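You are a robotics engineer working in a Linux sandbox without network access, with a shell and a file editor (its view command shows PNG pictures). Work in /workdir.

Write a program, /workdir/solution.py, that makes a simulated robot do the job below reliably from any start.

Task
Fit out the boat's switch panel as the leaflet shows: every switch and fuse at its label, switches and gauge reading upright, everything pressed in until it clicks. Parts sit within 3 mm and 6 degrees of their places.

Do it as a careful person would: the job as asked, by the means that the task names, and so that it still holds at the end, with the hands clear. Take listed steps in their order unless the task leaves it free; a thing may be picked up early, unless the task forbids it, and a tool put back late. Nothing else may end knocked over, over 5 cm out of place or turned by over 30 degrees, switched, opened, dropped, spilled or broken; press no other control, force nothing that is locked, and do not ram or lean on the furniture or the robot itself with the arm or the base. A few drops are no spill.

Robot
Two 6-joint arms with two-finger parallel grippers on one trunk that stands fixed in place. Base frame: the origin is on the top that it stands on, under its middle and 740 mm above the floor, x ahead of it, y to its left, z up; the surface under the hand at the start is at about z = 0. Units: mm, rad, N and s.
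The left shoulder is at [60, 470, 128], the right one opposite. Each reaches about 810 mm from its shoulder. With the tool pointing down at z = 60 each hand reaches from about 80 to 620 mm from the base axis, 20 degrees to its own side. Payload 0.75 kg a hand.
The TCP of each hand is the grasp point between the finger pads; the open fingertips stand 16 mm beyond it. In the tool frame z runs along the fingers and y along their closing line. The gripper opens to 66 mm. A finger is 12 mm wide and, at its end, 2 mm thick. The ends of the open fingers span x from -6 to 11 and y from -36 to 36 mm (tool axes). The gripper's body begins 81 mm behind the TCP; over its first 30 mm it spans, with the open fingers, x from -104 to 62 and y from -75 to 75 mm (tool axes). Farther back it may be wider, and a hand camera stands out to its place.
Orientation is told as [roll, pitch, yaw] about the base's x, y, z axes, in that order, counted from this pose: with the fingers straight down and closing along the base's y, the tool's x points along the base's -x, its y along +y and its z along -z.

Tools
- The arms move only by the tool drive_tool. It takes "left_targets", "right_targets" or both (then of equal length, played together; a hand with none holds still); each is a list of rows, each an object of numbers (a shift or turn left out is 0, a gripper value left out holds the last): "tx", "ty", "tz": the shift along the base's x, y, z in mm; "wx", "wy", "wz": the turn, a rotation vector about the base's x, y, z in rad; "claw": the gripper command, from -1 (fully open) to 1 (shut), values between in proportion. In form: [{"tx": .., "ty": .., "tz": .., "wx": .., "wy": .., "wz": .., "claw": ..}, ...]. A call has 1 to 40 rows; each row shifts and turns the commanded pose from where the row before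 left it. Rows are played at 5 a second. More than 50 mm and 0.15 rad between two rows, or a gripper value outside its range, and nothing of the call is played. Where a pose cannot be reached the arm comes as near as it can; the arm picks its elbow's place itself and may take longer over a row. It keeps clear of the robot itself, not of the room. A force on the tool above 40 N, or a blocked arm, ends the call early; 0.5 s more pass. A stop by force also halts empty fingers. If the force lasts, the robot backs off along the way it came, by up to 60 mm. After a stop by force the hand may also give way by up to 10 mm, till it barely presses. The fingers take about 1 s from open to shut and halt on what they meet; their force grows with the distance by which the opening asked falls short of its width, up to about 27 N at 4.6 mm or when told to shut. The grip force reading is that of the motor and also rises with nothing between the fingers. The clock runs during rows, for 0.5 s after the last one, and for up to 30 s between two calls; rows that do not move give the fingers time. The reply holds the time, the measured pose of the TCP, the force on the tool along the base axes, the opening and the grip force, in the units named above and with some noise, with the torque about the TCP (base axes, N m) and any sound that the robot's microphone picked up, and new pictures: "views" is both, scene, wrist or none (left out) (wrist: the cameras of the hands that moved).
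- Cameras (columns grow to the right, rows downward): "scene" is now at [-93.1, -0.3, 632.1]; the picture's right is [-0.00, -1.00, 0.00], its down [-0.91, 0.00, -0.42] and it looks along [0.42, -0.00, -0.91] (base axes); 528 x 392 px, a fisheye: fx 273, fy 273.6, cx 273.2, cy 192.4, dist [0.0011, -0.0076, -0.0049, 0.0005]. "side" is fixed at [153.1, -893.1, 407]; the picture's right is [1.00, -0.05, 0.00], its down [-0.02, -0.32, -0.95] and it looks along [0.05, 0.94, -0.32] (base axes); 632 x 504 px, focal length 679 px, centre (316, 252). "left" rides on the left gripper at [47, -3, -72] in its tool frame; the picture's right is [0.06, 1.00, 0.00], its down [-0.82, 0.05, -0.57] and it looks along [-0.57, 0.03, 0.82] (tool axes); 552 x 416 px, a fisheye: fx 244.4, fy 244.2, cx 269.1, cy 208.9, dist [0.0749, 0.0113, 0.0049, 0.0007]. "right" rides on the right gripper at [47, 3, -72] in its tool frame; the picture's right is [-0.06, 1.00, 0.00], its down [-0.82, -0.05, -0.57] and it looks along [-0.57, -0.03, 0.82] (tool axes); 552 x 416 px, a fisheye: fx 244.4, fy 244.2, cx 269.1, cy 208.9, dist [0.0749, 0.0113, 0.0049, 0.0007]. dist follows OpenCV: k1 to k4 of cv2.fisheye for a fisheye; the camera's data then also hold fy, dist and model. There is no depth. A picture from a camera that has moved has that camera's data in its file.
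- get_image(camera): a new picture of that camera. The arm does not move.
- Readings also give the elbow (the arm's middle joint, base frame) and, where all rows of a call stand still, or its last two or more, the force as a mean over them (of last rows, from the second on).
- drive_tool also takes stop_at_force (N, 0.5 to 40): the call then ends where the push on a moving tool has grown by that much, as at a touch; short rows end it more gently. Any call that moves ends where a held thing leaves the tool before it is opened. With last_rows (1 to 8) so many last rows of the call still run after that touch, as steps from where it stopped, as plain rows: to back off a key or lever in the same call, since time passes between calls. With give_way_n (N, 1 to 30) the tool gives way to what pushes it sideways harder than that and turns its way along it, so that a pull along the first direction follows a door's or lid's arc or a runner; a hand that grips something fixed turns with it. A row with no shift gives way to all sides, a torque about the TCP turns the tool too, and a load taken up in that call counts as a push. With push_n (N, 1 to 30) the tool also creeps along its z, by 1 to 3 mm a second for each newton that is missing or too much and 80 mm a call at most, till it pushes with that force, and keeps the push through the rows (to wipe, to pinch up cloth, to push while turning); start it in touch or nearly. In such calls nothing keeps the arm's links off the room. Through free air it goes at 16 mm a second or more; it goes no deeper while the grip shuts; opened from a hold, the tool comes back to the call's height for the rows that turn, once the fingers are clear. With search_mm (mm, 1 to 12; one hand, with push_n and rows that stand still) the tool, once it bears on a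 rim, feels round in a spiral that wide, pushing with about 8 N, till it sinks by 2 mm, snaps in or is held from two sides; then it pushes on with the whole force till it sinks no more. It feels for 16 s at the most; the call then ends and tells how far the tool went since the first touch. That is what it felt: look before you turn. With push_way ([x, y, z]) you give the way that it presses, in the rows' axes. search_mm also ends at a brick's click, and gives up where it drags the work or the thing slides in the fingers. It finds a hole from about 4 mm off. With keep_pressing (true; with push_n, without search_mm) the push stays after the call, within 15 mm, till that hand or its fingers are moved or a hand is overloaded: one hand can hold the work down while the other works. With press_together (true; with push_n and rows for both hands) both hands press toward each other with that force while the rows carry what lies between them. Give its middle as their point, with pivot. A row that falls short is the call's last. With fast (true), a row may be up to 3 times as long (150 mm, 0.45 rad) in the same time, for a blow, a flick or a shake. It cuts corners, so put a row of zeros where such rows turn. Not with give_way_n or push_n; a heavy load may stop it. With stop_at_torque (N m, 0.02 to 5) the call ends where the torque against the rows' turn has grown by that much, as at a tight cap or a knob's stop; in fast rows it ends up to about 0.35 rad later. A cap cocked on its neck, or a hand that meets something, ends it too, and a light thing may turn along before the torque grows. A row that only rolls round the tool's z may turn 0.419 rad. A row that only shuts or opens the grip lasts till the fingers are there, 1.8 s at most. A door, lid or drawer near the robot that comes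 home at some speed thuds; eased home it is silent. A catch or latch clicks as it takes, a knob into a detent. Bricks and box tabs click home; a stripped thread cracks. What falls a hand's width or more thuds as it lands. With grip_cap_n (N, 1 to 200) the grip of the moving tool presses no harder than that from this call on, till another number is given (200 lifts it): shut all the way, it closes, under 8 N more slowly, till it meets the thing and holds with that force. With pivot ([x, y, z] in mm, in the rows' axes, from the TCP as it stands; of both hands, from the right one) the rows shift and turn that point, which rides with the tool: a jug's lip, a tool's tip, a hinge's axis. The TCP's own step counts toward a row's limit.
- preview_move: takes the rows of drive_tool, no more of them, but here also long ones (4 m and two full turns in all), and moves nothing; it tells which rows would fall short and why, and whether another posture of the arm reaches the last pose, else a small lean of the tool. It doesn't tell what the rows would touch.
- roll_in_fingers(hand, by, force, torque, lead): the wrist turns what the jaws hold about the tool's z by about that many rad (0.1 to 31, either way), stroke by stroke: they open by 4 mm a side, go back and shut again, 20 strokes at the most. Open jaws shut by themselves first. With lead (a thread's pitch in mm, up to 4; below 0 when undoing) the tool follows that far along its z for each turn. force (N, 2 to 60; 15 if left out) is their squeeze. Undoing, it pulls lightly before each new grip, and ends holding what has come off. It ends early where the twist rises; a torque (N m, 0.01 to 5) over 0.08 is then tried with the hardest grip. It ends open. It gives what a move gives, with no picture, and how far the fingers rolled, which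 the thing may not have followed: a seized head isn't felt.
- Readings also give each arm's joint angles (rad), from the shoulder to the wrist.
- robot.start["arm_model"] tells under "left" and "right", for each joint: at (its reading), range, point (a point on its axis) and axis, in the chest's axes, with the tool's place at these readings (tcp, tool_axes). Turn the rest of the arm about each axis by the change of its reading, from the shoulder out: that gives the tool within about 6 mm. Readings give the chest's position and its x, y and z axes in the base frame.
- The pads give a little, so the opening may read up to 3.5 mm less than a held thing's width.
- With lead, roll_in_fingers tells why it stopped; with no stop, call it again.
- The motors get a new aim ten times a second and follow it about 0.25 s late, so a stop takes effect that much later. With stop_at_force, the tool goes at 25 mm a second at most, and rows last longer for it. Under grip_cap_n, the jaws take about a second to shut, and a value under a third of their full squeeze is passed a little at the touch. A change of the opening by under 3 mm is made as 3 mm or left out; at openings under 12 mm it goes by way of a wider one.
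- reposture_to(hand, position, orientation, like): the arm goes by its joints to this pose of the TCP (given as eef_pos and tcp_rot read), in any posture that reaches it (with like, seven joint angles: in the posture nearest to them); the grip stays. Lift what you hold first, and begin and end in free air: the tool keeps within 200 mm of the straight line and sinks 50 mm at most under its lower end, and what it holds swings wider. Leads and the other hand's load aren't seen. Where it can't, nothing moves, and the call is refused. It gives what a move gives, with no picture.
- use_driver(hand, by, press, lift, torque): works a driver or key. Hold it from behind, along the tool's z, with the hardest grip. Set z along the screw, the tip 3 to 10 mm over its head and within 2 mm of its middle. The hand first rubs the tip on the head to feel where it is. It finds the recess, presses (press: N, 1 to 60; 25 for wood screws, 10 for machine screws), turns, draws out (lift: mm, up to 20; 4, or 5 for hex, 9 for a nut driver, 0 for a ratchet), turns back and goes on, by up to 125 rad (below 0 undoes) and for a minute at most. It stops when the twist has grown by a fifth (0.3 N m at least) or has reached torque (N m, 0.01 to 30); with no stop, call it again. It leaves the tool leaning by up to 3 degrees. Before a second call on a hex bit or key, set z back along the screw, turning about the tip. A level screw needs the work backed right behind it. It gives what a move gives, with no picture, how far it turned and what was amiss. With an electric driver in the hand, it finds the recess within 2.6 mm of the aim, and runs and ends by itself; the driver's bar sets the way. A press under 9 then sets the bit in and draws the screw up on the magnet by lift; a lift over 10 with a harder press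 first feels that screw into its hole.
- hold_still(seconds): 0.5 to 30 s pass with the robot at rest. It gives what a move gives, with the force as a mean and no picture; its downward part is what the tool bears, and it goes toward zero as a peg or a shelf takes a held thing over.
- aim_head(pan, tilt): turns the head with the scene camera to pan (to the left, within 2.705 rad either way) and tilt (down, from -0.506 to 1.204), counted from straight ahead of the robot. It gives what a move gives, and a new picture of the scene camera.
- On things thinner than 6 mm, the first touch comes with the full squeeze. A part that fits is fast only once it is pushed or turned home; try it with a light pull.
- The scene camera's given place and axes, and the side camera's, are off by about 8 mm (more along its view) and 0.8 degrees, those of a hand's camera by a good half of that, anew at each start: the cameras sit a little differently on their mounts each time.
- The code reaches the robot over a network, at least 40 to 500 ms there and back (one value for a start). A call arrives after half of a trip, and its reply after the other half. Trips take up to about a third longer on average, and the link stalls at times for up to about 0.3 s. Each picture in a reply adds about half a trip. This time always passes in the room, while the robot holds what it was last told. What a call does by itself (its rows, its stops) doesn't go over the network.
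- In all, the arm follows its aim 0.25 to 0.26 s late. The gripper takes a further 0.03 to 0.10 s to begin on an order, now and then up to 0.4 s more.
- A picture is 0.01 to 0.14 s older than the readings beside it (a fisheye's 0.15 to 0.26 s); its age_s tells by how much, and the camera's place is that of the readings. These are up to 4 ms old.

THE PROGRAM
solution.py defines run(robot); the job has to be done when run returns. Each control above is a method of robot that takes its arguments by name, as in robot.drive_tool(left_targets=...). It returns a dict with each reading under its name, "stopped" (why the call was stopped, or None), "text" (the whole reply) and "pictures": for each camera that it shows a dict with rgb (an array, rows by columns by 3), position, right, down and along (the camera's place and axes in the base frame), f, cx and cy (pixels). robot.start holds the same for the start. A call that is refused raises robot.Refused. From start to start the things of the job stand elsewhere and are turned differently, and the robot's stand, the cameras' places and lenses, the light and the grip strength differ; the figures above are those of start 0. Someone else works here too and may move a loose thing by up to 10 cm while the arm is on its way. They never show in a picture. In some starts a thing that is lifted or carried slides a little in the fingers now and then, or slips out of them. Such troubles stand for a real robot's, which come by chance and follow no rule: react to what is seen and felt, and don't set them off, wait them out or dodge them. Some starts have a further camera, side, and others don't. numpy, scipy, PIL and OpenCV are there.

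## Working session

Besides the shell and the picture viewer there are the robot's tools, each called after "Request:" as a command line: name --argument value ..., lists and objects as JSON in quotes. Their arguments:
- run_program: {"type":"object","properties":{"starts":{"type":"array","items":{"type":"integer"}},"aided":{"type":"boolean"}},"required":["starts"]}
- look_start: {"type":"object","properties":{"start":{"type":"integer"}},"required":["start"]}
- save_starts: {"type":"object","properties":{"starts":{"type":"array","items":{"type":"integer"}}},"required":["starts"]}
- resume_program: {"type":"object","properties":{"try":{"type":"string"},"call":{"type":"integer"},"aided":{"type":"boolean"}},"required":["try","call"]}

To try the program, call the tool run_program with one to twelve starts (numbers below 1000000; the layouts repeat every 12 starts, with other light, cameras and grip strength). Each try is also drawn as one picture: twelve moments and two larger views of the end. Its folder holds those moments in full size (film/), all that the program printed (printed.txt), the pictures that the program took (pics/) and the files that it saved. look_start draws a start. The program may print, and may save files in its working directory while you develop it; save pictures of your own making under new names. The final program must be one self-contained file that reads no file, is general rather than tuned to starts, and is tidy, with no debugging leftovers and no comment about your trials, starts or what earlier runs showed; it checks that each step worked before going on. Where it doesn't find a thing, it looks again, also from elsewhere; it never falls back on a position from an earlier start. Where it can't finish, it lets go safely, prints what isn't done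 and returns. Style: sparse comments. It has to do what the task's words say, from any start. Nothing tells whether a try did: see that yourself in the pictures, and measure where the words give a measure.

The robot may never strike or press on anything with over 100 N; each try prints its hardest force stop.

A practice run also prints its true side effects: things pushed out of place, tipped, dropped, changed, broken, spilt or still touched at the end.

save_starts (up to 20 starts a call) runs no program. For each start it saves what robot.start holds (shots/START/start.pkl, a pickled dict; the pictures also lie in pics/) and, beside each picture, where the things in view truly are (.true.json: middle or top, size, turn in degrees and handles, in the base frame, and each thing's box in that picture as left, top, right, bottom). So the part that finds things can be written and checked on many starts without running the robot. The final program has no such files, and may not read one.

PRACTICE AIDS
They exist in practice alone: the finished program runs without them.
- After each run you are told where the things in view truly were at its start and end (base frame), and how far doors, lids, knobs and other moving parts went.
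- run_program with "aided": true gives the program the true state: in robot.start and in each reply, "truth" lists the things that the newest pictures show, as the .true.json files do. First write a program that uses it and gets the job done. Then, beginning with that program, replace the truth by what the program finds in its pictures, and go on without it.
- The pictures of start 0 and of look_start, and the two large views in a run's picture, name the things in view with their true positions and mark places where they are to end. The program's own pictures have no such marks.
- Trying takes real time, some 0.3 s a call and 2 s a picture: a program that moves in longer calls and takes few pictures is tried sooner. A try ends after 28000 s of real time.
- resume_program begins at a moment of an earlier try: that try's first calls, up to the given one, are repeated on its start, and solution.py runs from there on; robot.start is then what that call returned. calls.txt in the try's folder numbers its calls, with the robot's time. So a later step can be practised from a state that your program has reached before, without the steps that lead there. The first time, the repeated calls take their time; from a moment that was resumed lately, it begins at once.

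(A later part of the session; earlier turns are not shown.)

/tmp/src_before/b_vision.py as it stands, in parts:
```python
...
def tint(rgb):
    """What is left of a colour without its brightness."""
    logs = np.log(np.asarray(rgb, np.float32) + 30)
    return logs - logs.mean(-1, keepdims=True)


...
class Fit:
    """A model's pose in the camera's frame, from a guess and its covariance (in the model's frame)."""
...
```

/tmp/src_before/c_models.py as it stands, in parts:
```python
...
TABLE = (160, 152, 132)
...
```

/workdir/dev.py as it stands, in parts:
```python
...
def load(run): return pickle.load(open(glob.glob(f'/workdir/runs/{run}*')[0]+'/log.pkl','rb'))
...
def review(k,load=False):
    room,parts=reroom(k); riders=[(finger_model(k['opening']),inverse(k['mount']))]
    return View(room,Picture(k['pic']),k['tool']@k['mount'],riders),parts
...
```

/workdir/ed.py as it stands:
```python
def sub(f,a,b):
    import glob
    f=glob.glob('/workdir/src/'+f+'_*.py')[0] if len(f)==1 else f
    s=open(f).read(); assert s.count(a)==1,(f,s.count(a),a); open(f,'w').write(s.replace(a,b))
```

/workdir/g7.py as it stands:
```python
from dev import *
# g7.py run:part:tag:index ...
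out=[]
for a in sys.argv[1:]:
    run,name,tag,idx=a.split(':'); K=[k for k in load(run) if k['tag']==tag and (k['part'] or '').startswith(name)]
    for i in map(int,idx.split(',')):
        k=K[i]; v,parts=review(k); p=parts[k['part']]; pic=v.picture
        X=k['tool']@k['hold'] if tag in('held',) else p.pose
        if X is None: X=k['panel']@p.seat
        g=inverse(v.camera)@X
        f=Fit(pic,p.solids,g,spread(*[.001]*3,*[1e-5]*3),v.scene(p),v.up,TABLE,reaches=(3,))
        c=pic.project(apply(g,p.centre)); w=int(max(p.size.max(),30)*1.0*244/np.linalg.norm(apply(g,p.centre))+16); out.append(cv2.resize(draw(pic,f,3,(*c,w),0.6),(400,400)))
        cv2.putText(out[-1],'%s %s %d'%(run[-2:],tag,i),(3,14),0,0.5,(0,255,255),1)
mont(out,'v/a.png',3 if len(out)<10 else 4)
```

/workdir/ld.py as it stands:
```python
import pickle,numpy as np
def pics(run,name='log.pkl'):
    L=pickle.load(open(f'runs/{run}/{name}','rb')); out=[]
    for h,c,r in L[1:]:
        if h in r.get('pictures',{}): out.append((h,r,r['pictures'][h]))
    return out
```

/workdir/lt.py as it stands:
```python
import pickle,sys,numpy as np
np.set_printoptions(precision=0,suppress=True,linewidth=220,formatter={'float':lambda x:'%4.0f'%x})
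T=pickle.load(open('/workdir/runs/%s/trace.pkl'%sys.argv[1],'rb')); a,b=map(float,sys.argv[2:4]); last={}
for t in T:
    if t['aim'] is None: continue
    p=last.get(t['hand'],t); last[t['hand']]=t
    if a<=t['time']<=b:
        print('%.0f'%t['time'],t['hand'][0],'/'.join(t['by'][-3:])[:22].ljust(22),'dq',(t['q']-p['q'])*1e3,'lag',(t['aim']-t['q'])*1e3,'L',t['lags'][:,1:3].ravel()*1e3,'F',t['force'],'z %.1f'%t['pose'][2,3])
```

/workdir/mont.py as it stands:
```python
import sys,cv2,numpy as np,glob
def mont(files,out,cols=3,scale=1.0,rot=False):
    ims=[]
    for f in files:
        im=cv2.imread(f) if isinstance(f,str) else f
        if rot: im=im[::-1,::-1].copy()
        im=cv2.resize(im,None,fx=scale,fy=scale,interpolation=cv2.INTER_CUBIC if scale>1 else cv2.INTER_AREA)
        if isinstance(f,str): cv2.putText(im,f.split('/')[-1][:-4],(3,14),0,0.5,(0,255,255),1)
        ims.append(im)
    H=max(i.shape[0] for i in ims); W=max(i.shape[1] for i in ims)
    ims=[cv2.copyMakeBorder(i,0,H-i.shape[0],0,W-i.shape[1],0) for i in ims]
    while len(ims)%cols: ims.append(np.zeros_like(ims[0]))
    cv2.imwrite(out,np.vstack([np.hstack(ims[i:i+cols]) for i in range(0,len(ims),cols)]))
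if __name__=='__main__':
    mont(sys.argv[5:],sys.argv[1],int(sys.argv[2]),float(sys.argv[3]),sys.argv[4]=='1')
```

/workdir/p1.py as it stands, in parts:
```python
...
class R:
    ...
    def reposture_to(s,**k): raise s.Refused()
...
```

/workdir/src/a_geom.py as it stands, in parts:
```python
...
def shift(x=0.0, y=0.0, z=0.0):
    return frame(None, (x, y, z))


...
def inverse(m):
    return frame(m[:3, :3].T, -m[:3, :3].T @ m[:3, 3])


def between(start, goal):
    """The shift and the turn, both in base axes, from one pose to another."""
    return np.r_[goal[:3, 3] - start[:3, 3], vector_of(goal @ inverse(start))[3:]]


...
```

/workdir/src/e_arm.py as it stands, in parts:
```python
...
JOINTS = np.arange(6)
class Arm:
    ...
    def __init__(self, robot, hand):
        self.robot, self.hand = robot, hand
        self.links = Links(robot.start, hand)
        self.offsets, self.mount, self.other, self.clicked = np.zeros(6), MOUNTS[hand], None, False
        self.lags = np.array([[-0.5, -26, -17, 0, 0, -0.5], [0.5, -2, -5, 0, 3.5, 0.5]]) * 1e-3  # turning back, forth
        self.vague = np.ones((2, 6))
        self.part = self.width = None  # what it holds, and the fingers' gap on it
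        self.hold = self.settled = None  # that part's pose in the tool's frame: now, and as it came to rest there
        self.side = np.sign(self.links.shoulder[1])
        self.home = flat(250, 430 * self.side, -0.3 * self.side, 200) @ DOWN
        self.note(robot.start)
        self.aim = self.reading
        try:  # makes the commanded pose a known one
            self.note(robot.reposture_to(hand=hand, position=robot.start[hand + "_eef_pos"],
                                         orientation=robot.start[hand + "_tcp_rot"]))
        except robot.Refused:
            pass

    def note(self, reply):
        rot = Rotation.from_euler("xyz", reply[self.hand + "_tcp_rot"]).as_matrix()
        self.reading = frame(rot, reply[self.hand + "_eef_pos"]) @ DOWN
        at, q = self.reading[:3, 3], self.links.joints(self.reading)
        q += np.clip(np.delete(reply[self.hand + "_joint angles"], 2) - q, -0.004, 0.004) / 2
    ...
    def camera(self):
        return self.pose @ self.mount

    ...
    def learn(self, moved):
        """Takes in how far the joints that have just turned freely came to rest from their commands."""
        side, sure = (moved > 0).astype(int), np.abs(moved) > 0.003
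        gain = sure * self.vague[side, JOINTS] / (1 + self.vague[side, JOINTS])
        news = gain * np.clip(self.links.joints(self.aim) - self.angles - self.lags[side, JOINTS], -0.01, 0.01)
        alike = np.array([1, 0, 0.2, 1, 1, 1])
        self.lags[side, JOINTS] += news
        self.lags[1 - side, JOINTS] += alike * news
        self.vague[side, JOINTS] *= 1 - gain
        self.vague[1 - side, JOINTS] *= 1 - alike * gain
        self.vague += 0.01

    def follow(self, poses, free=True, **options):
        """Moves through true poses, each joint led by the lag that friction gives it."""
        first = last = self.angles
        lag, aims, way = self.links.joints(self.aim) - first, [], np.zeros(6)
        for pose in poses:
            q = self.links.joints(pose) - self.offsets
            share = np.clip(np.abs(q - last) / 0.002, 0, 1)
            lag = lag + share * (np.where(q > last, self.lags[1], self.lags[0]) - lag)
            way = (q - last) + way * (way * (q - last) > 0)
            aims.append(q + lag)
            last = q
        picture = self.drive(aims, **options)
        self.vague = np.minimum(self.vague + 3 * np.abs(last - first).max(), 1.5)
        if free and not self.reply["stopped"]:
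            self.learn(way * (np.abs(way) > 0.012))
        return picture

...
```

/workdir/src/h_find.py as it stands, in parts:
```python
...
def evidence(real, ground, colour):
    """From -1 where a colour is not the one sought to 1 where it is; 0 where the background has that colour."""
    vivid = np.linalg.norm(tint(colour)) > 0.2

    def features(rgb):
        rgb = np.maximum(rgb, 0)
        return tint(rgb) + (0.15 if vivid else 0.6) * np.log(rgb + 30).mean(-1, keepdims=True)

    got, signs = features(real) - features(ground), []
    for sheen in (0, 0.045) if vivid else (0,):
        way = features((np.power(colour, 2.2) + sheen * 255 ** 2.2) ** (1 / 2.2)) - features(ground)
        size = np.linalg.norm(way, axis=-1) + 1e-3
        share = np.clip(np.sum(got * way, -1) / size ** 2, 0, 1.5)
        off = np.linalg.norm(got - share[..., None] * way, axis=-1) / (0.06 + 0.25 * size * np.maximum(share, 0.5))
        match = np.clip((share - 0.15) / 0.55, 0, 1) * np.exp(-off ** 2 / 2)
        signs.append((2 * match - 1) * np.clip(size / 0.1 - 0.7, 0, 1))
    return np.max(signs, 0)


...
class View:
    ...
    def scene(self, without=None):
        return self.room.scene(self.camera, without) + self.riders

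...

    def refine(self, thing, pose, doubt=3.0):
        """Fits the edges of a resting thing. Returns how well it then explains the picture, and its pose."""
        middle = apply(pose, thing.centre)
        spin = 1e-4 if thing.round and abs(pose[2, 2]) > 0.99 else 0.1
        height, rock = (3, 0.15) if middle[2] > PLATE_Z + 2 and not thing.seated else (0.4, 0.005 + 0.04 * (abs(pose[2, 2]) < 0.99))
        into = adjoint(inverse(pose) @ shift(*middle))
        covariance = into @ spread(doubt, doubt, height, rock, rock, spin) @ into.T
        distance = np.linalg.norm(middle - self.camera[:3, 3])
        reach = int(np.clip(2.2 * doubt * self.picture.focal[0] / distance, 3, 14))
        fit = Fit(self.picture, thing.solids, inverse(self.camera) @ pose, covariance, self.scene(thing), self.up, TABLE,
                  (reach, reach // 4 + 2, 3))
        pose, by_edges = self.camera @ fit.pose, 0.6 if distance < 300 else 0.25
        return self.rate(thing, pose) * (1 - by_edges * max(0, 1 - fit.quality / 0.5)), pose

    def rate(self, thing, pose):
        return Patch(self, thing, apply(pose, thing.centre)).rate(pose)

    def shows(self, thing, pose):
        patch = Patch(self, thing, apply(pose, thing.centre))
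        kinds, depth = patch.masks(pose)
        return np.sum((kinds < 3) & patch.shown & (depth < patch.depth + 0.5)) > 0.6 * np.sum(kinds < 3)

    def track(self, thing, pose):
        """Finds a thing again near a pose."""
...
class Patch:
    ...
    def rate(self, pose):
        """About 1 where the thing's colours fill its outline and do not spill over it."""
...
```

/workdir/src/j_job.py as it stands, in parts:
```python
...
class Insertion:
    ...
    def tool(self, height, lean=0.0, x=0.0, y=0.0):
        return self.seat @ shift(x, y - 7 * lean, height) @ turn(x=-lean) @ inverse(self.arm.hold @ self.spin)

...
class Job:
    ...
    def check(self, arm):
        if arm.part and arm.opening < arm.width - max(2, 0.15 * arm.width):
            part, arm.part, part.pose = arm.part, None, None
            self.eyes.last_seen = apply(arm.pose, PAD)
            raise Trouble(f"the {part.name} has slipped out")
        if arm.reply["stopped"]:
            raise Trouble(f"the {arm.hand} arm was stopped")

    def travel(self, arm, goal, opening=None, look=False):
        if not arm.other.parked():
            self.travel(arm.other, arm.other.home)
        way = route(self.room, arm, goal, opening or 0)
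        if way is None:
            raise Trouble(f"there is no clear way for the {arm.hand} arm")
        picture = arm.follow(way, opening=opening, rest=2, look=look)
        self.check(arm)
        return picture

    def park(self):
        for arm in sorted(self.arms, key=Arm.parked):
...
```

```bash
cd /workdir && python3 lt.py 031_start101 478 546 | cut -c1-170; python3 - <<'E'
import pickle,glob,numpy as np
for f in sorted(glob.glob('/workdir/runs/03[01]_*/trace.pkl')):
    T=pickle.load(open(f,'rb')); out=[]
    for h in ('left','right'):
        L=np.array([t['lags'] for t in T if t['hand']==h])*1e3; B=L[:,1]-L[:,0]
        out.append('sh %s el %s wr %s'%tuple(np.percentile(B[:,j],(0,5,50,100)).round().astype(int) for j in (1,2,4)))
    print(f[-18:-10],*out,sum(t['by'][-2]=='step' or t['by'][-1]=='step' for t in T))
E
```

```text
478 r aim/settle/step        dq [   1   -1    5    1   -4   -2] lag [   0  -16    4   -1   -5    3] L [ -17  -15  -10    4] F [   0    6    4] z 86.5
480 r aim/settle/step        dq [   1   -0    1   -2   -2   -1] lag [   0  -18   -6    2   -0    1] L [ -17  -15  -11    4] F [  -1   -7   -1] z 86.5
481 r aim/settle/step        dq [  -0    0   -2   -6    1    4] lag [   1  -19   -3    7   -3   -4] L [ -17  -15  -13    4] F [  -1  -11   -2] z 87.3
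482 r aim/settle/step        dq [   1   -0    6    2   -6    3] lag [  -0  -20    1    5    4   -3] L [ -17  -15  -14    4] F [   1    6    3] z 85.8
484 r aim/trim/step          dq [   2    1   -1   -4   -0    2] lag [  -1  -17   -5    9   -3   -2] L [ -17  -15  -15    3] F [  -0   -4    2] z 85.9
485 r aim/trim/step          dq [   0    1   -0    8   -4   -1] lag [   1  -17   -5   -2    5    1] L [ -17  -15  -15    3] F [  -0   -3   -1] z 85.9
487 r aim/trim/step          dq [   0   -1    1   -9   -0    5] lag [   1  -16   -7    5    6   -5] L [ -17  -15  -15    3] F [  -1   -9   -2] z 85.8
488 r aim/trim/step          dq [  -0    1   -3    1    5    1] lag [   1  -17   -3    3    2   -1] L [ -17  -15  -15    3] F [  -0  -10   -2] z 85.9
490 r aim/trim/step          dq [  -1   -1    1    3   -3   -1] lag [   1  -16   -7    1    8    1] L [ -17  -15  -15    3] F [  -1   -5    1] z 86.1
491 r aim/trim/step          dq [  -0    0   -1   -0    1   -0] lag [   1  -17   -5    3    7    0] L [ -17  -15  -15    3] F [   0   -4   -1] z 86.1
492 r aim/trim/step          dq [   0    0   -0   -0    1    0] lag [   1  -17   -5    4    8    0] L [ -17  -15  -15    3] F [   2   12    4] z 86.0
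494 r aim/trim/step          dq [  -0    0   -0    0    0    2] lag [   1  -16   -6    3    9   -2] L [ -17  -15  -15    3] F [   1   -1   -1] z 86.0
495 r aim/trim/step          dq [   0    0    0    0   -0   -0] lag [   1  -16   -6    3   10    0] L [ -17  -15  -15    3] F [   2   10    4] z 85.9
497 r aim/trim/step          dq [  -0   -0   -1   -0    9   -0] lag [   1  -16   -5    4    1    0] L [ -17  -15  -15    3] F [  -1  -11   -2] z 85.7
498 r aim/trim/step          dq [  -0    0   -2    2    1    1] lag [   1  -16   -4    1   -3   -1] L [ -17  -15  -15    3] F [   0    4    3] z 86.2
500 r aim/trim/step          dq [  -1    0   -1    1    7   -1] lag [   2  -16   -5    2   -9    2] L [ -17  -15  -15    3] F [   0   -2    2] z 85.9
501 r run/enter/dip          dq [  -0   -0    1    0   -2   -0] lag [   1   -8   -7    3    3    1] L [ -17  -15  -15    3] F [  -2  -13   -1] z 85.8
503 r enter/push/bear        dq [  -0   -3   11    2  -13   -8] lag [   1   -7    9    1    5    1] L [ -17  -15  -15    3] F [   2   15   10] z 84.6
504 r enter/push/bear        dq [   0   -3    6   -0   -7   -1] lag [   1    1    9   -1   13    2] L [ -17  -15  -15    3] F [   2   15   12] z 84.5
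505 r enter/push/bear        dq [   1   -1    2   -3   -3    1] lag [  -0    7    9   -0   20    1] L [ -17  -15  -15    3] F [   1    6    9] z 84.5
507 r enter/push/bear        dq [   1    3   -5   -2    6    0] lag [  -1   14   20   -3   22    1] L [ -17  -15  -15    3] F [  -0    4   12] z 84.3
509 r aim/go/follow          dq [  -1    2  -21    4   20   -2] lag [  -0  -26  -14    6    3    6] L [ -17  -15  -15    3] F [  -1   -7   -5] z 89.5
510 r aim/settle/step        dq [  -0   -1    2    2   -1    0] lag [   1  -25   -7    2    2   -0] L [ -17  -15  -15    3] F [   0    3   -2] z 89.3
511 r aim/settle/step        dq [   1   -0    3    5   -3   -1] lag [   0  -23   -9   -2    4    1] L [ -22  -15  -15    3] F [   1    7    1] z 88.4
512 r aim/settle/step        dq [   0   -0    9    2   -6    1] lag [   1  -25  -10    1    8   -1] L [ -22  -15  -17    3] F [   3   14    2] z 85.8
514 r aim/settle/step        dq [  -0   -1  -16    4    7    0] lag [   1  -25  -12   -1    5   -0] L [ -22  -16  -19    0] F [  -1   -9   -3] z 91.8
515 r aim/settle/step        dq [   0   -0   -1   -6    5    1] lag [   1  -26    5   -0   -3   -1] L [ -22  -14  -20    1] F [   2   10    2] z 91.9
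517 r aim/settle/step        dq [  -0   -1   13    0   -1    1] lag [   1  -27   -7    2    3   -1] L [ -22  -14  -21    2] F [   1    6   -2] z 87.6
518 r run/aim/relax          dq [   0   -0    5    0   -5    1] lag [   1  -22  -12    2    7   -0] L [ -22  -14  -22    0] F [   3   16    1] z 86.2
520 r aim/go/follow          dq [  -0    0   -3   -1  -10   -2] lag [   0  -26  -15   -0    2    2] L [ -22  -14  -22    0] F [   1    3   -1] z 87.9
521 r aim/settle/step        dq [   0   -1    0    1    5    1] lag [   1  -25   -7    1   -3   -1] L [ -22  -14  -22    0] F [  -1   -5   -4] z 88.0
522 r aim/settle/step        dq [   0    0    1   -1    1    1] lag [   1  -25   -8    3    1   -1] L [ -22  -14  -22    0] F [   2   15    0] z 87.6
524 r aim/settle/step        dq [  -0   -0    1    0   -1   -0] lag [   1  -26   -8    2    2    0] L [ -22  -14  -23    0] F [   2   14    1] z 87.5
525 r aim/settle/step        dq [   0   -1    4    2    1   -1] lag [   1  -25   -7    0    1    1] L [ -22  -14  -23    0] F [   2   15    1] z 86.7
527 r aim/settle/step        dq [  -0    1  -10   -3    7    1] lag [   1  -23    2    1   -5   -1] L [ -22  -14  -23   -1] F [   2   12    3] z 89.5
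528 r aim/settle/step        dq [   0   -1    9   -0  -11   -2] lag [   1  -25   -6    2    1    2] L [ -22  -14  -23   -1] F [   1    8    2] z 87.6
530 r aim/trim/step          dq [  -1    0   -3   -3   -8    0] lag [   2  -23   -5    1    0    0] L [ -22  -14  -24   -2] F [   1    8    1] z 89.2
531 r aim/trim/step          dq [  -0    0   -0   -2    3   -1] lag [   1  -23   -7    6    5    1] L [ -22  -14  -24   -2] F [  -0   -3   -3] z 88.9
532 r aim/trim/step          dq [   0   -1   -4    8    2   -1] lag [   0  -22   -4   -0    4    2] L [ -22  -14  -24   -2] F [   1    6    0] z 90.8
534 r aim/trim/step          dq [  -0   -0   -1   -4    8    0] lag [   1  -23   -7    2    0   -0] L [ -22  -14  -24   -2] F [  -0  -10   -3] z 90.4
535 r aim/trim/step          dq [  -0    0   -2    6    5   -3] lag [   1  -23   -6   -4   -8    3] L [ -22  -14  -24   -2] F [  -1   -7   -2] z 90.7
537 r aim/trim/step          dq [   0   -0   -4   -4   -5    0] lag [   1  -23   -4    1   -2    0] L [ -22  -14  -24   -2] F [   0    6    2] z 92.6
538 r aim/trim/step          dq [   1    0   -6    1    5    2] lag [  -0  -23   -2    1    1   -1] L [ -22  -14  -24   -2] F [  -0    0   -1] z 94.6
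540 r aim/trim/step          dq [  -1   -1    1   -6    2    3] lag [   1  -22   -9    2    7   -3] L [ -22  -14  -24   -2] F [   0   -2   -2] z 94.3
541 r aim/trim/step          dq [   0    0   -2    6   -2   -1] lag [   1  -23   -6   -4    7    1] L [ -22  -14  -24   -2] F [   1    8    2] z 95.0
542 r aim/trim/step          dq [  -0   -0    2    1    3   -0] lag [   1  -23  -10   -3    7    0] L [ -22  -14  -24   -2] F [   1    5   -1] z 94.0
544 r aim/trim/step          dq [  -0   -0    0   -7    1    2] lag [   1  -22   -8    4    1   -2] L [ -22  -14  -24   -2] F [  -1   -7   -3] z 93.9
545 r aim/trim/step          dq [   0    0   -1    7   -1   -2] lag [   1  -23   -7   -2    2    2] L [ -22  -14  -24   -2] F [   0    2   -1] z 94.1
_start14 sh [ 3  3 19 34] el [10 12 17 21] wr [3 3 3 4] sh [12 12 26 34] el [10 12 15 20] wr [3 3 3 4] 214
_start16 sh [ 5  5 25 31] el [ 7  9 16 25] wr [3 4 4 4] sh [11 11 21 30] el [ 9  9 15 21] wr [3 3 3 4] 239
_start19 sh [12 16 24 41] el [10 11 14 20] wr [4 4 4 4] sh [ 6  6 18 32] el [ 5 10 14 17] wr [3 3 4 4] 262
_start26 sh [13 13 22 34] el [ 9 11 15 20] wr [3 3 3 4] sh [14 14 26 35] el [ 5  6 15 19] wr [3 3 3 4] 261
start100 sh [ 6  6 21 32] el [12 12 17 24] wr [3 3 3 4] sh [ 9 11 24 40] el [12 14 17 28] wr [4 4 4 4] 269
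start101 sh [ 4  4 17 31] el [ 7 11 14 19] wr [4 4 4 4] sh [-13 -10  15  30] el [ 6  9 13 19] wr [3 3 4 4] 364
start102 sh [12 17 22 33] el [ 7  9 13 23] wr [3 3 4 4] sh [15 15 18 33] el [ 7  8 16 22] wr [4 4 4 4] 186
start103 sh [ 0  0 21 29] el [10 11 15 24] wr [3 3 4 4] sh [ 7  7 17 29] el [ 7  9 14 18] wr [4 4 4 4] 251
start104 sh [12 12 19 25] el [ 8  9 13 18] wr [3 3 4 4] sh [10 18 24 35] el [ 1  4 11 16] wr [3 3 3 4] 249
start105 sh [ 8 13 20 30] el [10 12 17 30] wr [3 3 4 4] sh [10 10 32 59] el [11 14 22 44] wr [3 3 4 4] 332
start106 sh [13 13 22 39] el [10 13 17 23] wr [3 3 4 4] sh [11 11 23 33] el [ 6  9 13 20] wr [3 3 4 4] 271
start107 sh [12 12 25 30] el [ 9 11 16 25] wr [3 3 4 4] sh [11 11 23 35] el [ 6  8 12 21] wr [3 3 4 4] 199
start108 sh [18 18 28 42] el [ 8 11 16 19] wr [3 4 4 4] sh [ 6  6 19 31] el [ 7  8 12 21] wr [3 3 4 4] 228
start109 sh [17 18 27 41] el [ 9 10 18 23] wr [4 4 4 4] sh [ 4  4 21 34] el [ 9 10 14 18] wr [3 3 3 4] 240
start111 sh [12 12 19 29] el [ 9 11 15 20] wr [3 3 3 4] sh [ 3  7 18 31] el [ 7 11 15 21] wr [3 3 4 4] 238
```

```bash
cd /workdir && cat src/d_kin.py; python3 - <<'E'
import pickle,glob,numpy as np
np.set_printoptions(precision=1,suppress=True,linewidth=200)
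R=[]
for n,f in enumerate(sorted(glob.glob('/workdir/runs/03[01]_*/trace.pkl'))):
    T=pickle.load(open(f,'rb'))
    for h,s in (('left',1),('right',-1)):
        t=[x for x in T if x['hand']==h and x['aim'] is not None]
        for a,b in zip(t,t[1:]):
            by=b['by']
            if (by[-1]=='step' and by[-2]=='settle') or (by[-1]=='follow' and by[-2]=='go' and by[-3] in('take','let_go')):
                d=b['q']-a['q']; lag=b['aim']-b['q']; r=np.linalg.norm(b['pose'][:2,3]-(60,470*s))
                R.append([2*n+(s>0),r,*d*1e3,*lag*1e3])
R=np.array(R)
for j in (1,2):
  for sg in (-1,1):
    m=sg*R[:,2+j]>5
    print('joint',j,'way',sg,m.sum())
    for lo in range(150,650,75):
        k=m&(R[:,1]>lo)&(R[:,1]<=lo+75)
        if k.sum()>3: print('   ',lo,k.sum(),np.percentile(R[k,8+j],(10,50,90)))
E
```

```text
# ---------------------------------------------------------------- an arm's geometry

DOWN = turn(y=PI)


class Links:
    """Joints: waist, shoulder, elbow, forearm roll, wrist pitch, wrist roll; all turn right-handed."""

    def __init__(self, start, hand):
        model = start["arm_model"][hand]
        points = np.array(model["point"]) + start["chest position"]
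        self.shoulder = points[1]
        upper = points[3] - points[1]
        self.upper, self.fore = np.linalg.norm(upper), np.linalg.norm(points[5] - points[3])
        self.hand = np.linalg.norm(np.add(model["tcp"], start["chest position"]) - points[5])
        out = np.cross(model["axis"][1], (0, 0, 1))
        self.crank = np.arctan2(upper @ out, upper[2]) - model["at"][1]
        self.limits = np.delete(np.array(model["range"]), 2, 0)

    def frames(self, q):
        waist = frame(None, self.shoulder) @ turn(z=q[0])
        shoulder = waist @ turn(y=q[1])
        elbow = shoulder @ shift(self.upper * np.sin(self.crank), 0, self.upper * np.cos(self.crank)) @ turn(y=q[2])
        forearm = elbow @ shift(z=self.fore) @ turn(z=q[3])
        wrist = forearm @ turn(y=q[4])
        return waist, shoulder, elbow, forearm, wrist, wrist @ turn(z=q[5]) @ shift(z=self.hand)

    def tool(self, q):
        return self.frames(q)[-1]

    def jacobian(self, q, at):
        """Per joint, the motion in base axes of a point that rides with the tool."""
        frames = self.frames(q)
        axes = np.array([f[:3, k] for f, k in zip(frames, (2, 1, 1, 2, 1, 2))])
        return np.vstack([np.cross(axes, [at - f[:3, 3] for f in frames]).T, axes.T])

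    def joints(self, tool):
        """The posture for a tool pose; where that is too far off, the arm stretched toward it."""
        x, y, z = tool[:3, 3] - self.hand * tool[:3, 2] - self.shoulder
        span = np.sqrt(x * x + y * y + z * z)
        bend = np.arccos(np.clip((span ** 2 - self.upper ** 2 - self.fore ** 2) / (2 * self.upper * self.fore), -1, 1))
        lean = np.arctan2(np.hypot(x, y), z) - np.arctan2(self.fore * np.sin(bend), self.upper + self.fore * np.cos(bend))
        waist = np.arctan2(y, x)
        rest = (turn(z=waist) @ turn(y=lean + bend))[:3, :3].T @ tool[:3, :3]
        return np.array([waist, lean - self.crank, bend + self.crank, np.arctan2(rest[1, 2], rest[0, 2]),
                         np.arccos(np.clip(rest[2, 2], -1, 1)), np.arctan2(rest[2, 1], -rest[2, 0])])

    def slack(self, tool):
        """How far, in rad, a pose lies from the joints' ends and from the stretched arm or wrist."""
        q = self.joints(tool)
        return min((q - self.limits[:, 0]).min(), (self.limits[:, 1] - q).min(), q[2] - self.crank - 0.3, q[4] - 0.15)

joint 1 way -1 492
    150 47 [-18.5  -9.5  -2.8]
    225 84 [-24.6 -16.1  -3.9]
    300 112 [-30.  -21.3  -4.3]
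    375 101 [-36.  -28.2 -10.4]
    450 102 [-44.8 -33.   -4.7]
    525 41 [-38.9 -33.8  -8.4]
    600 5 [-41.2 -33.1 -15.7]
joint 1 way 1 386
    150 60 [-8.  -0.7  4.5]
    225 125 [-9.2 -2.5  4.5]
    300 117 [-7.6 -1.8  2.7]
    375 35 [-7.9 -2.4  0.2]
    450 41 [-17.7  -4.1   5.5]
    525 7 [-20.4  -9.8   3.5]
joint 2 way -1 648
    150 33 [-19.7 -13.2  -6.6]
    225 95 [-17.2 -11.4   5.1]
    300 136 [-17.7 -10.3   6.4]
    375 126 [-20.4  -9.7   7. ]
    450 141 [-24.1  -9.7  12.7]
    525 106 [-27.8  -7.3   5.7]
    600 11 [-21.   -7.    2.3]
joint 2 way 1 533
    150 53 [-4.2  0.9  7.1]
    225 123 [-4.8  0.9  7.1]
    300 126 [-6.5  0.1  6.7]
    375 71 [-10.2   0.2  12.5]
    450 90 [-15.2  -1.   32.9]
    525 67 [-15.   -3.6   9.4]
```

```bash
cd /workdir && python3 lt.py 031_start105 203 250 | cut -c1-170; export OMP_NUM_THREADS=1; python3 g7.py 031_start105:white:pre:0,1 031_start105:white:held:0,1
```

```text
204 r take/settle/step       dq [  -0    0   -1    2    4    0] lag [   4   -8   -8    2   -1    1] L [ -23  -17   -6   -2] F [  -5   -8   -1] z 63.0
205 r take/settle/step       dq [   3    0   -1    0   -2    3] lag [   3   -9   -9    1   -2   -1] L [ -23  -17   -6   -2] F [  -4   -7    2] z 63.1
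206 r fit/take/relax         dq [   0   -0   -0    0    0    0] lag [   2  -15   -9    1    1    2] L [ -23  -17   -7   -2] F [  -3   -6   -2] z 63.3
208 r take/go/follow         dq [   3   29   25    0  -59    3] lag [  -0   -7    3    2   -4    4] L [ -23  -17   -7   -2] F [   2    2    6] z 44.0
210 r take/settle/step       dq [   2    4    7    0  -14    6] lag [  -3   -9   -1    1    5   -4] L [ -23  -17   -7   -0] F [   2    2    5] z 40.5
211 r take/settle/step       dq [  -0    0    0    1    2    2] lag [  -4  -10   -9   -0    9   -0] L [ -23  -17   -7   -0] F [  -1   -2    1] z 40.3
213 r take/settle/step       dq [  -1   -0    0    1    2    5] lag [  -5  -10   -9    0    8   -3] L [ -23  -17   -8   -0] F [   2    4   -0] z 40.3
214 r take/settle/step       dq [  -3    0   -0    2    1  -12] lag [  -3  -11   -8   -1    8    2] L [ -23  -17   -8   -0] F [   1    2    2] z 40.2
215 r take/settle/step       dq [  -0   -2    1    1   -2   -2] lag [  -1   -9  -10   -0   10    5] L [ -23  -17   -9   -0] F [   2    5    0] z 40.9
217 r take/settle/step       dq [  -4    1    8   -1   -2    0] lag [   2  -16  -11   -1   13    2] L [ -23  -17   -9   -0] F [   3    4   -1] z 38.5
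219 r fit/take/relax         dq [  -3   -4   -0   -0    7   -3] lag [   2  -12  -10    0   -2    6] L [ -23  -17   -9   -3] F [  -2   -3    1] z 40.1
222 r take/go/follow         dq [  -1  -55  -58   -0  100    1] lag [   1  -20  -11    0   10   -1] L [ -23  -17   -9   -3] F [   1    1   -8] z 79.3
226 r run/travel/follow      dq [ 435 -165  113   -6   30  766] lag [  -1    1   11   14  -10   -4] L [ -21  -14   -9   -2] F [   1    5    3] z 115.3
227 r aim/go/follow          dq [   2    9   18   -5  -31    5] lag [  -3    3   17   20  -14   -9] L [ -21  -12   -9    4] F [   1    2    6] z 106.9
228 r aim/settle/step        dq [   3    1    0    0    1   11] lag [  -4    2   16   19  -14   -8] L [ -21  -12   -9    4] F [   0   -2    4] z 106.3
230 r aim/settle/step        dq [   3    4   10    6  -14   -8] lag [  -9    4   11   19   -5  -13] L [ -21  -12   -3    8] F [  -0    2    5] z 101.9
231 r aim/settle/step        dq [  -7    1   -4    8   -0    5] lag [  -6    5   15   16   -3   -8] L [ -21  -11   -0    9] F [   0    2    3] z 102.5
232 r aim/settle/step        dq [   0    1    7   -1    0    9] lag [  -6    5   11   18   -4  -13] L [ -21  -11    1   10] F [   0    0    3] z 100.3
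234 r aim/settle/step        dq [  -1   -0   -1    1   -3  -19] lag [  -5    7    0   19   -0  -13] L [ -21  -11    2   10] F [  -0   -4    3] z 100.7
235 r aim/settle/step        dq [   1    3   -1   -2   -1    9] lag [  -6    5    0   22   -2  -16] L [ -21  -11    3   10] F [  -1   -8    2] z 99.7
236 r run/aim/relax          dq [   1    0   -1   -4    1    3] lag [  -6   -9    0   19   -4  -10] L [ -21  -11    3   10] F [  -1   -5   -3] z 99.8
238 r aim/go/follow          dq [  -1   14  -10   10   10  -17] lag [  -6    2    1   17   -6  -12] L [ -21  -11    3   10] F [  -2  -12   -2] z 96.9
240 r aim/settle/step        dq [   0    0    6   -0   -1   -1] lag [  -6  -10   13   15   -9   -7] L [ -21  -11    3   10] F [   1   10    1] z 94.9
241 r aim/trim/step          dq [  -0   -1   -1   -3    2    0] lag [  -5   -8    1   18  -12   -8] L [ -21  -11    3   11] F [  -1   -6   -2] z 95.5
242 r aim/trim/step          dq [  -0    0   -4   -1    1    0] lag [  -5   -9    4   21  -14   -9] L [ -21  -11    3   11] F [  -1   -4   -3] z 96.4
244 r aim/trim/step          dq [  -3   -1    0    0   -3   -2] lag [  -2   -9   -0   23   -5   -7] L [ -21  -11    3   11] F [  -0    3   -2] z 96.6
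245 r aim/trim/step          dq [  -0   -1   -4   11   -1   -0] lag [  -5   -8    4   20   -3   -8] L [ -21  -11    3   11] F [  -1    3   -4] z 98.0
247 r aim/trim/step          dq [  -0    1   -6    0    4   -0] lag [  -5  -10    6   21   -2   -8] L [ -21  -11    3   11] F [   0   -0   -4] z 99.4
248 r aim/trim/step          dq [  -1   -1   -5    7   13   -1] lag [  -4   -8    5   14   -6   -7] L [ -21  -11    3   11] F [  -1   -8   -5] z 101.0
250 r aim/trim/step          dq [  -0   -0   -4   -1    7    4] lag [  -5   -9    4   17   -7  -12] L [ -21  -11    3   11] F [  -1   -6   -5] z 102.2
```

View /workdir/v/a.png

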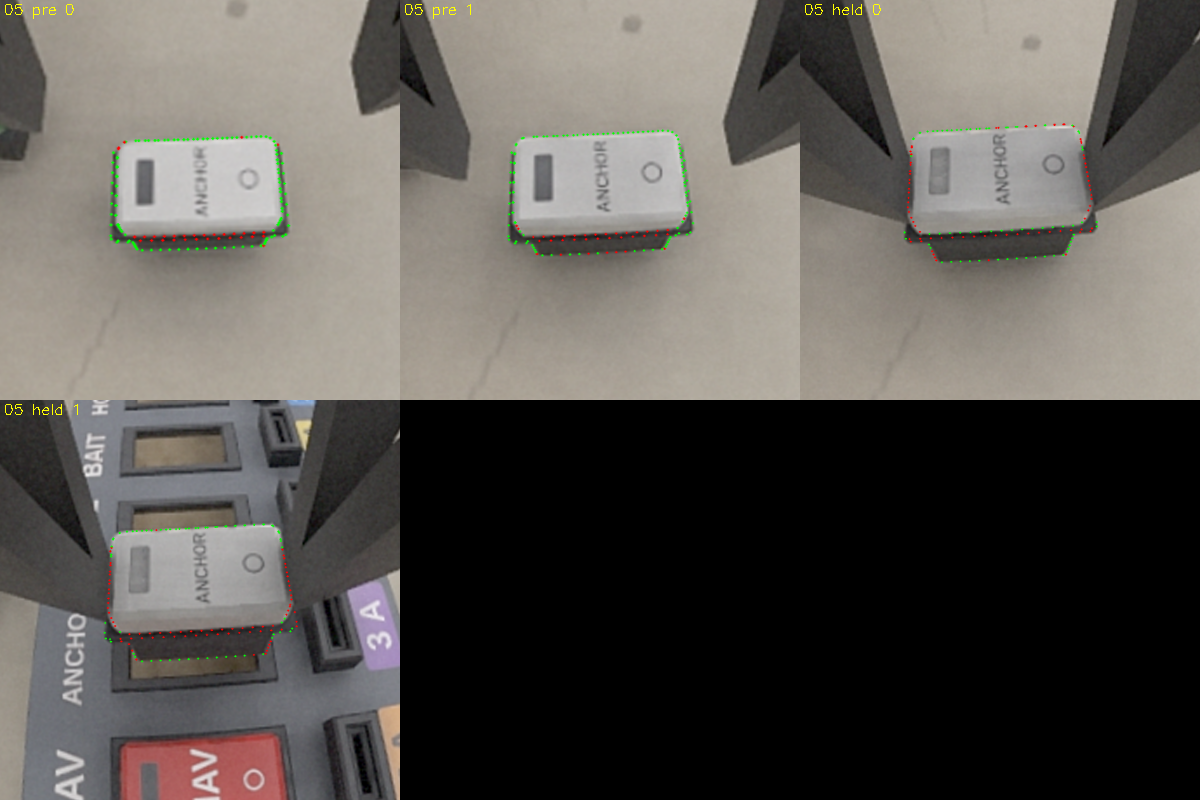

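```bash
cd /workdir && export OMP_NUM_THREADS=1; cp -r src /tmp/src_031; python3 b1.py 031 2>&1 | tail -20; cat b1.py; python3 - <<'E'
from ed import sub
sub('e','''        self.vague = np.ones((2, 6))
''','''        self.vague, self.reach = np.ones((2, 6)), 390.0
''')
sub('e','''        self.note(robot.start)
        self.aim = self.reading
        try:  # makes the commanded pose a known one
            self.note(robot.reposture_to(hand=hand, position=robot.start[hand + "_eef_pos"],
                                         orientation=robot.start[hand + "_tcp_rot"]))
        except robot.Refused:
            pass
''','''        self.note(robot.start)
        self.aim, self.astray = self.reading, True
        self.sync()

    def sync(self):
        """In free air, makes the commanded pose a known one again."""
        if self.astray:
            aim, position, orientation = self.reading, self.reply[self.hand + "_eef_pos"], self.reply[self.hand + "_tcp_rot"]
            with contextlib.suppress(self.robot.Refused):
                self.note(self.robot.reposture_to(hand=self.hand, position=position, orientation=orientation))
                self.aim, self.astray = aim, False
''')
sub('e','''                self.aim = self.reading
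                break
''','''                self.aim, self.astray = self.links.tool(self.angles + self.lags.mean(0)), True
                break
''')
sub('e','''        self.vague[side, JOINTS] *= 1 - gain
''','''        band, scale = self.lags[1] - self.lags[0], self.reach / 390
        plausible = np.clip(band, (0, 0.016 * scale, 0.008, 0, 0, 0), (1, 0.04 * scale, 0.026, 1, 1, 1))
        self.lags[1 - side, JOINTS] += sure * (2 * side - 1) * (band - plausible)
        self.vague[side, JOINTS] *= 1 - gain
''')
sub('e','''            share = np.clip(np.abs(q - last) / 0.002, 0, 1)
''','''            share, reach = np.clip(np.abs(q - last) / 0.002, 0, 1), np.linalg.norm((pose[:3, 3] - self.links.shoulder)[:2])
            self.lags[0, 1] -= 7e-5 * (reach - self.reach)  # the farther out, the harder the shoulder lifts
            self.reach = reach
''')
sub('j','''        picture = arm.follow(way, opening=opening, rest=2, look=look)
        self.check(arm)
''','''        picture = arm.follow(way, opening=opening, rest=2, look=look)
        self.check(arm)
        if goal is arm.home:
            arm.sync()
''')
sub('h','''    vivid = np.linalg.norm(tint(colour)) > 0.2

    def features(rgb):
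        rgb = np.maximum(rgb, 0)
''','''    vivid, dark = np.linalg.norm(tint(colour)) > 0.2, max(colour) < 70

    def features(rgb):
        rgb = np.maximum(rgb, 0.75 * min(colour) * dark)
''')
sub('h','''np.clip(size / 0.1 - 0.7, 0, 1))''','''np.clip(size / 0.25 - 1 if dark else size / 0.1 - 0.7, 0, 1))''')
sub('h','''    def refine(self, thing, pose, doubt=3.0):
        """Fits the edges of a resting thing. Returns how well it then explains the picture, and its pose."""
        middle''','''    def fit(self, thing, pose, doubt=3.0):
        """Fits the edges of a resting thing."""
        middle''')
sub('h','''        fit = Fit(self.picture, thing.solids, inverse(self.camera) @ pose, covariance, self.scene(thing), self.up, TABLE,
                  (reach, reach // 4 + 2, 3))
        pose, by_edges = self.camera @ fit.pose, 0.6 if distance < 300 else 0.25
''','''        return Fit(self.picture, thing.solids, inverse(self.camera) @ pose, covariance, self.scene(thing), self.up, TABLE,
                   (reach, reach // 4 + 2, 3))

    def refine(self, thing, pose):
        """How well a thing explains the picture once its edges are fitted, and its pose."""
        fit = self.fit(thing, pose)
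        pose, by_edges = self.camera @ fit.pose, 0.6 if np.linalg.norm(fit.pose[:3, 3]) < 300 else 0.25
''')
E
head -12 src/a_geom.py; grep -n "refine(" src/*.py
```

```text
red switch     [0.82 0.84 0.89] 0.79@3109 0.82@3103 0.82@3102 0.82@3107 0.82@3101
white switch   [0.66 0.75 0.87] 0.55@3101 0.65@3105 0.66@3103 0.69@3102 0.70@3104
blue switch    [0.82 0.86 0.91] 0.78@3102 0.79@3101 0.82@3104 0.82@3102 0.82@3109
green switch   [0.72 0.82 0.86] 0.62@3108 0.70@3109 0.71@3109 0.75@3107 0.77@3105
yellow switch  [0.79 0.84 0.89] -0.40@3103 0.75@3109 0.79@3108 0.80@3108 0.80@3109
orange fuse    [0.85 0.88 0.9 ] 0.82@3100 0.85@3111 0.85@3102 0.85@3106 0.85@3103
purple fuse    [0.86 0.88 0.92] 0.85@3102 0.86@3100 0.86@3103 0.87@3108 0.87@3104
red fuse       [0.74 0.8  0.84] 0.73@3100 0.73@3104 0.74@3100 0.75@3107 0.76@3103
yellow fuse    [0.88 0.92 0.95] 0.83@3102 0.87@3108 0.88@3106 0.89@3111 0.89@3101
blue fuse      [0.91 0.92 0.94] 0.89@3100 0.90@3111 0.91@3105 0.91@3103 0.91@3103
gauge          [0.73 0.78 0.79] 0.70@3105 0.71@3103 0.73@3100 0.74@3111 0.74@3104
outlet         [0.72 0.78 0.85] 0.68@3107 0.70@3108 0.73@3104 0.75@3104 0.75@3107
dust cap       [0.95 0.96 0.96] 0.93@3107 0.93@3107 0.95@3104 0.95@3108 0.95@3108
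from dev import *
import collections
R=collections.defaultdict(list)
for run in sorted(sum([glob.glob('runs/'+a+'*') for a in sys.argv[1:]],[])):
    seen=collections.Counter()
    for k in load(run[5:]):
        if k['tag']=='pre' and k['poses'][k['part']] is not None:
            seen[k['part']]+=1
            if seen[k['part']]>2: continue
            v,parts=review(k); p=parts[k['part']]
            if p.upright: R[p.name].append((v.track(p,p.pose)[0],run[5:]))
for n,x in R.items():
    x.sort(); print('%-14s'%n,np.percentile([a for a,_ in x],[10,50,90]).round(2),' '.join('%.2f@%s'%(a,b[1:3]+b[-2:]) for a,b in x[:5]))
"""Fits out the boat's switch panel: switches, then fuses, then gauge, outlet and dust cap."""
import itertools
import re
from collections import namedtuple

import cv2
import numpy as np
from scipy.ndimage import convolve1d, gaussian_filter1d
from scipy.spatial.transform import Rotation

PI = np.pi
HANDS = ("left", "right")
src/h_find.py:103:    def refine(self, thing, pose):
src/h_find.py:125:        return self.refine(thing, best_of(rough)[1])
src/h_find.py:135:                fine = [self.refine(thing, pose) for score, pose in sorted(rough, key=lambda each: -each[0])[:3] if score > 0.1]
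```

```bash
cd /workdir && export OMP_NUM_THREADS=1; sed -i 's/^import itertools$/import contextlib\nimport itertools/' src/a_geom.py; python3 - <<'E'
from dev import *
K=[k for k in load('031_start100') if k['tag']=='pre' and k['part']=='outlet']
for i in (2,3,4,6,8,10):
    v,parts=review(K[i]); p=parts['outlet']; X=K[i]['poses']['outlet']
    if X is None: X=K[i-1]['poses']['outlet']
    s,Y=v.track(p,X); f=v.fit(p,X)
    print(i,round(s,2),between(X,Y)[:3],'edges',round(f.quality,2),f.support,between(X,v.camera@f.pose)[:3],round(v.rate(p,X),2))
import collections
T=collections.defaultdict(list);F=collections.defaultdict(list)
rng=np.random.default_rng(0)
for run in ('031_start101','031_start103','031_start105','031_start108'):
    for k in load(run):
        if k['tag']=='pre' and k['poses'][k['part']] is not None:
            v,parts=review(k); p=parts[k['part']]; n=type(p).__name__
            T[n].append(v.fit(p,p.pose).quality)
            for j in range(3):
                a=rng.uniform(0,6.3); X=shift(*rng.uniform(15,40)*np.array([np.cos(a),np.sin(a),0]))@p.pose
                if v.shows(p,X): F[n].append(v.fit(p,X).quality)
for n in T: print(n,np.percentile(T[n],(0,10,50)),np.percentile(F[n],(50,90,100)))
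E
python3 b1.py 031 2>&1 | grep "switch\|outlet\|gauge"
```

```text
2 0.96 [-0.01  0.01  0.1 ] edges 0.9 99.46710362009455 [-0.01  0.01  0.1 ] 0.96
3 0.93 [-0.03  0.    0.03] edges 0.77 63.48941039677901 [-0.03  0.    0.03] 0.93
4 0.77 [-0.01  0.37  0.07] edges 0.68 42.8873439547345 [ 0.    0.01 -0.06] 0.78
6 0.71 [-0.55  1.3   0.38] edges 0.74 49.10178676936485 [-0.32  0.45  0.03] 0.7
8 0.73 [-0.61  1.4   0.06] edges 0.72 43.98379519716552 [-0.25  0.21  0.1 ] 0.71
10 0.71 [-0.65  2.    0.05] edges 0.72 46.39092958195088 [-0.21  0.76 -0.07] 0.69
Switch [0.   0.74 0.84] [0.03 0.12 0.34]
Fuse [0.68 0.77 0.9 ] [0.   0.06 0.47]
Gauge [0.45 0.51 0.82] [0.05 0.12 0.18]
Outlet [0.78 0.79 0.82] [0.01 0.02 0.05]
Cap [1. 1. 1.] [0.   0.   0.01]
red switch     [0.83 0.85 0.89] 0.80@3109 0.82@3102 0.83@3103 0.83@3101 0.83@3106
white switch   [0.67 0.76 0.87] 0.56@3101 0.66@3105 0.67@3103 0.70@3102 0.71@3104
blue switch    [0.83 0.87 0.91] 0.79@3102 0.80@3101 0.83@3102 0.83@3104 0.83@3109
green switch   [0.73 0.83 0.87] 0.64@3108 0.72@3109 0.73@3109 0.76@3107 0.77@3105
yellow switch  [0.81 0.85 0.9 ] -0.40@3103 0.77@3109 0.81@3108 0.81@3100 0.81@3108
gauge          [0.73 0.78 0.79] 0.70@3105 0.71@3103 0.73@3100 0.74@3111 0.74@3104
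outlet         [0.95 0.97 0.97] 0.93@3103 0.95@3103 0.95@3107 0.96@3104 0.96@3108
```

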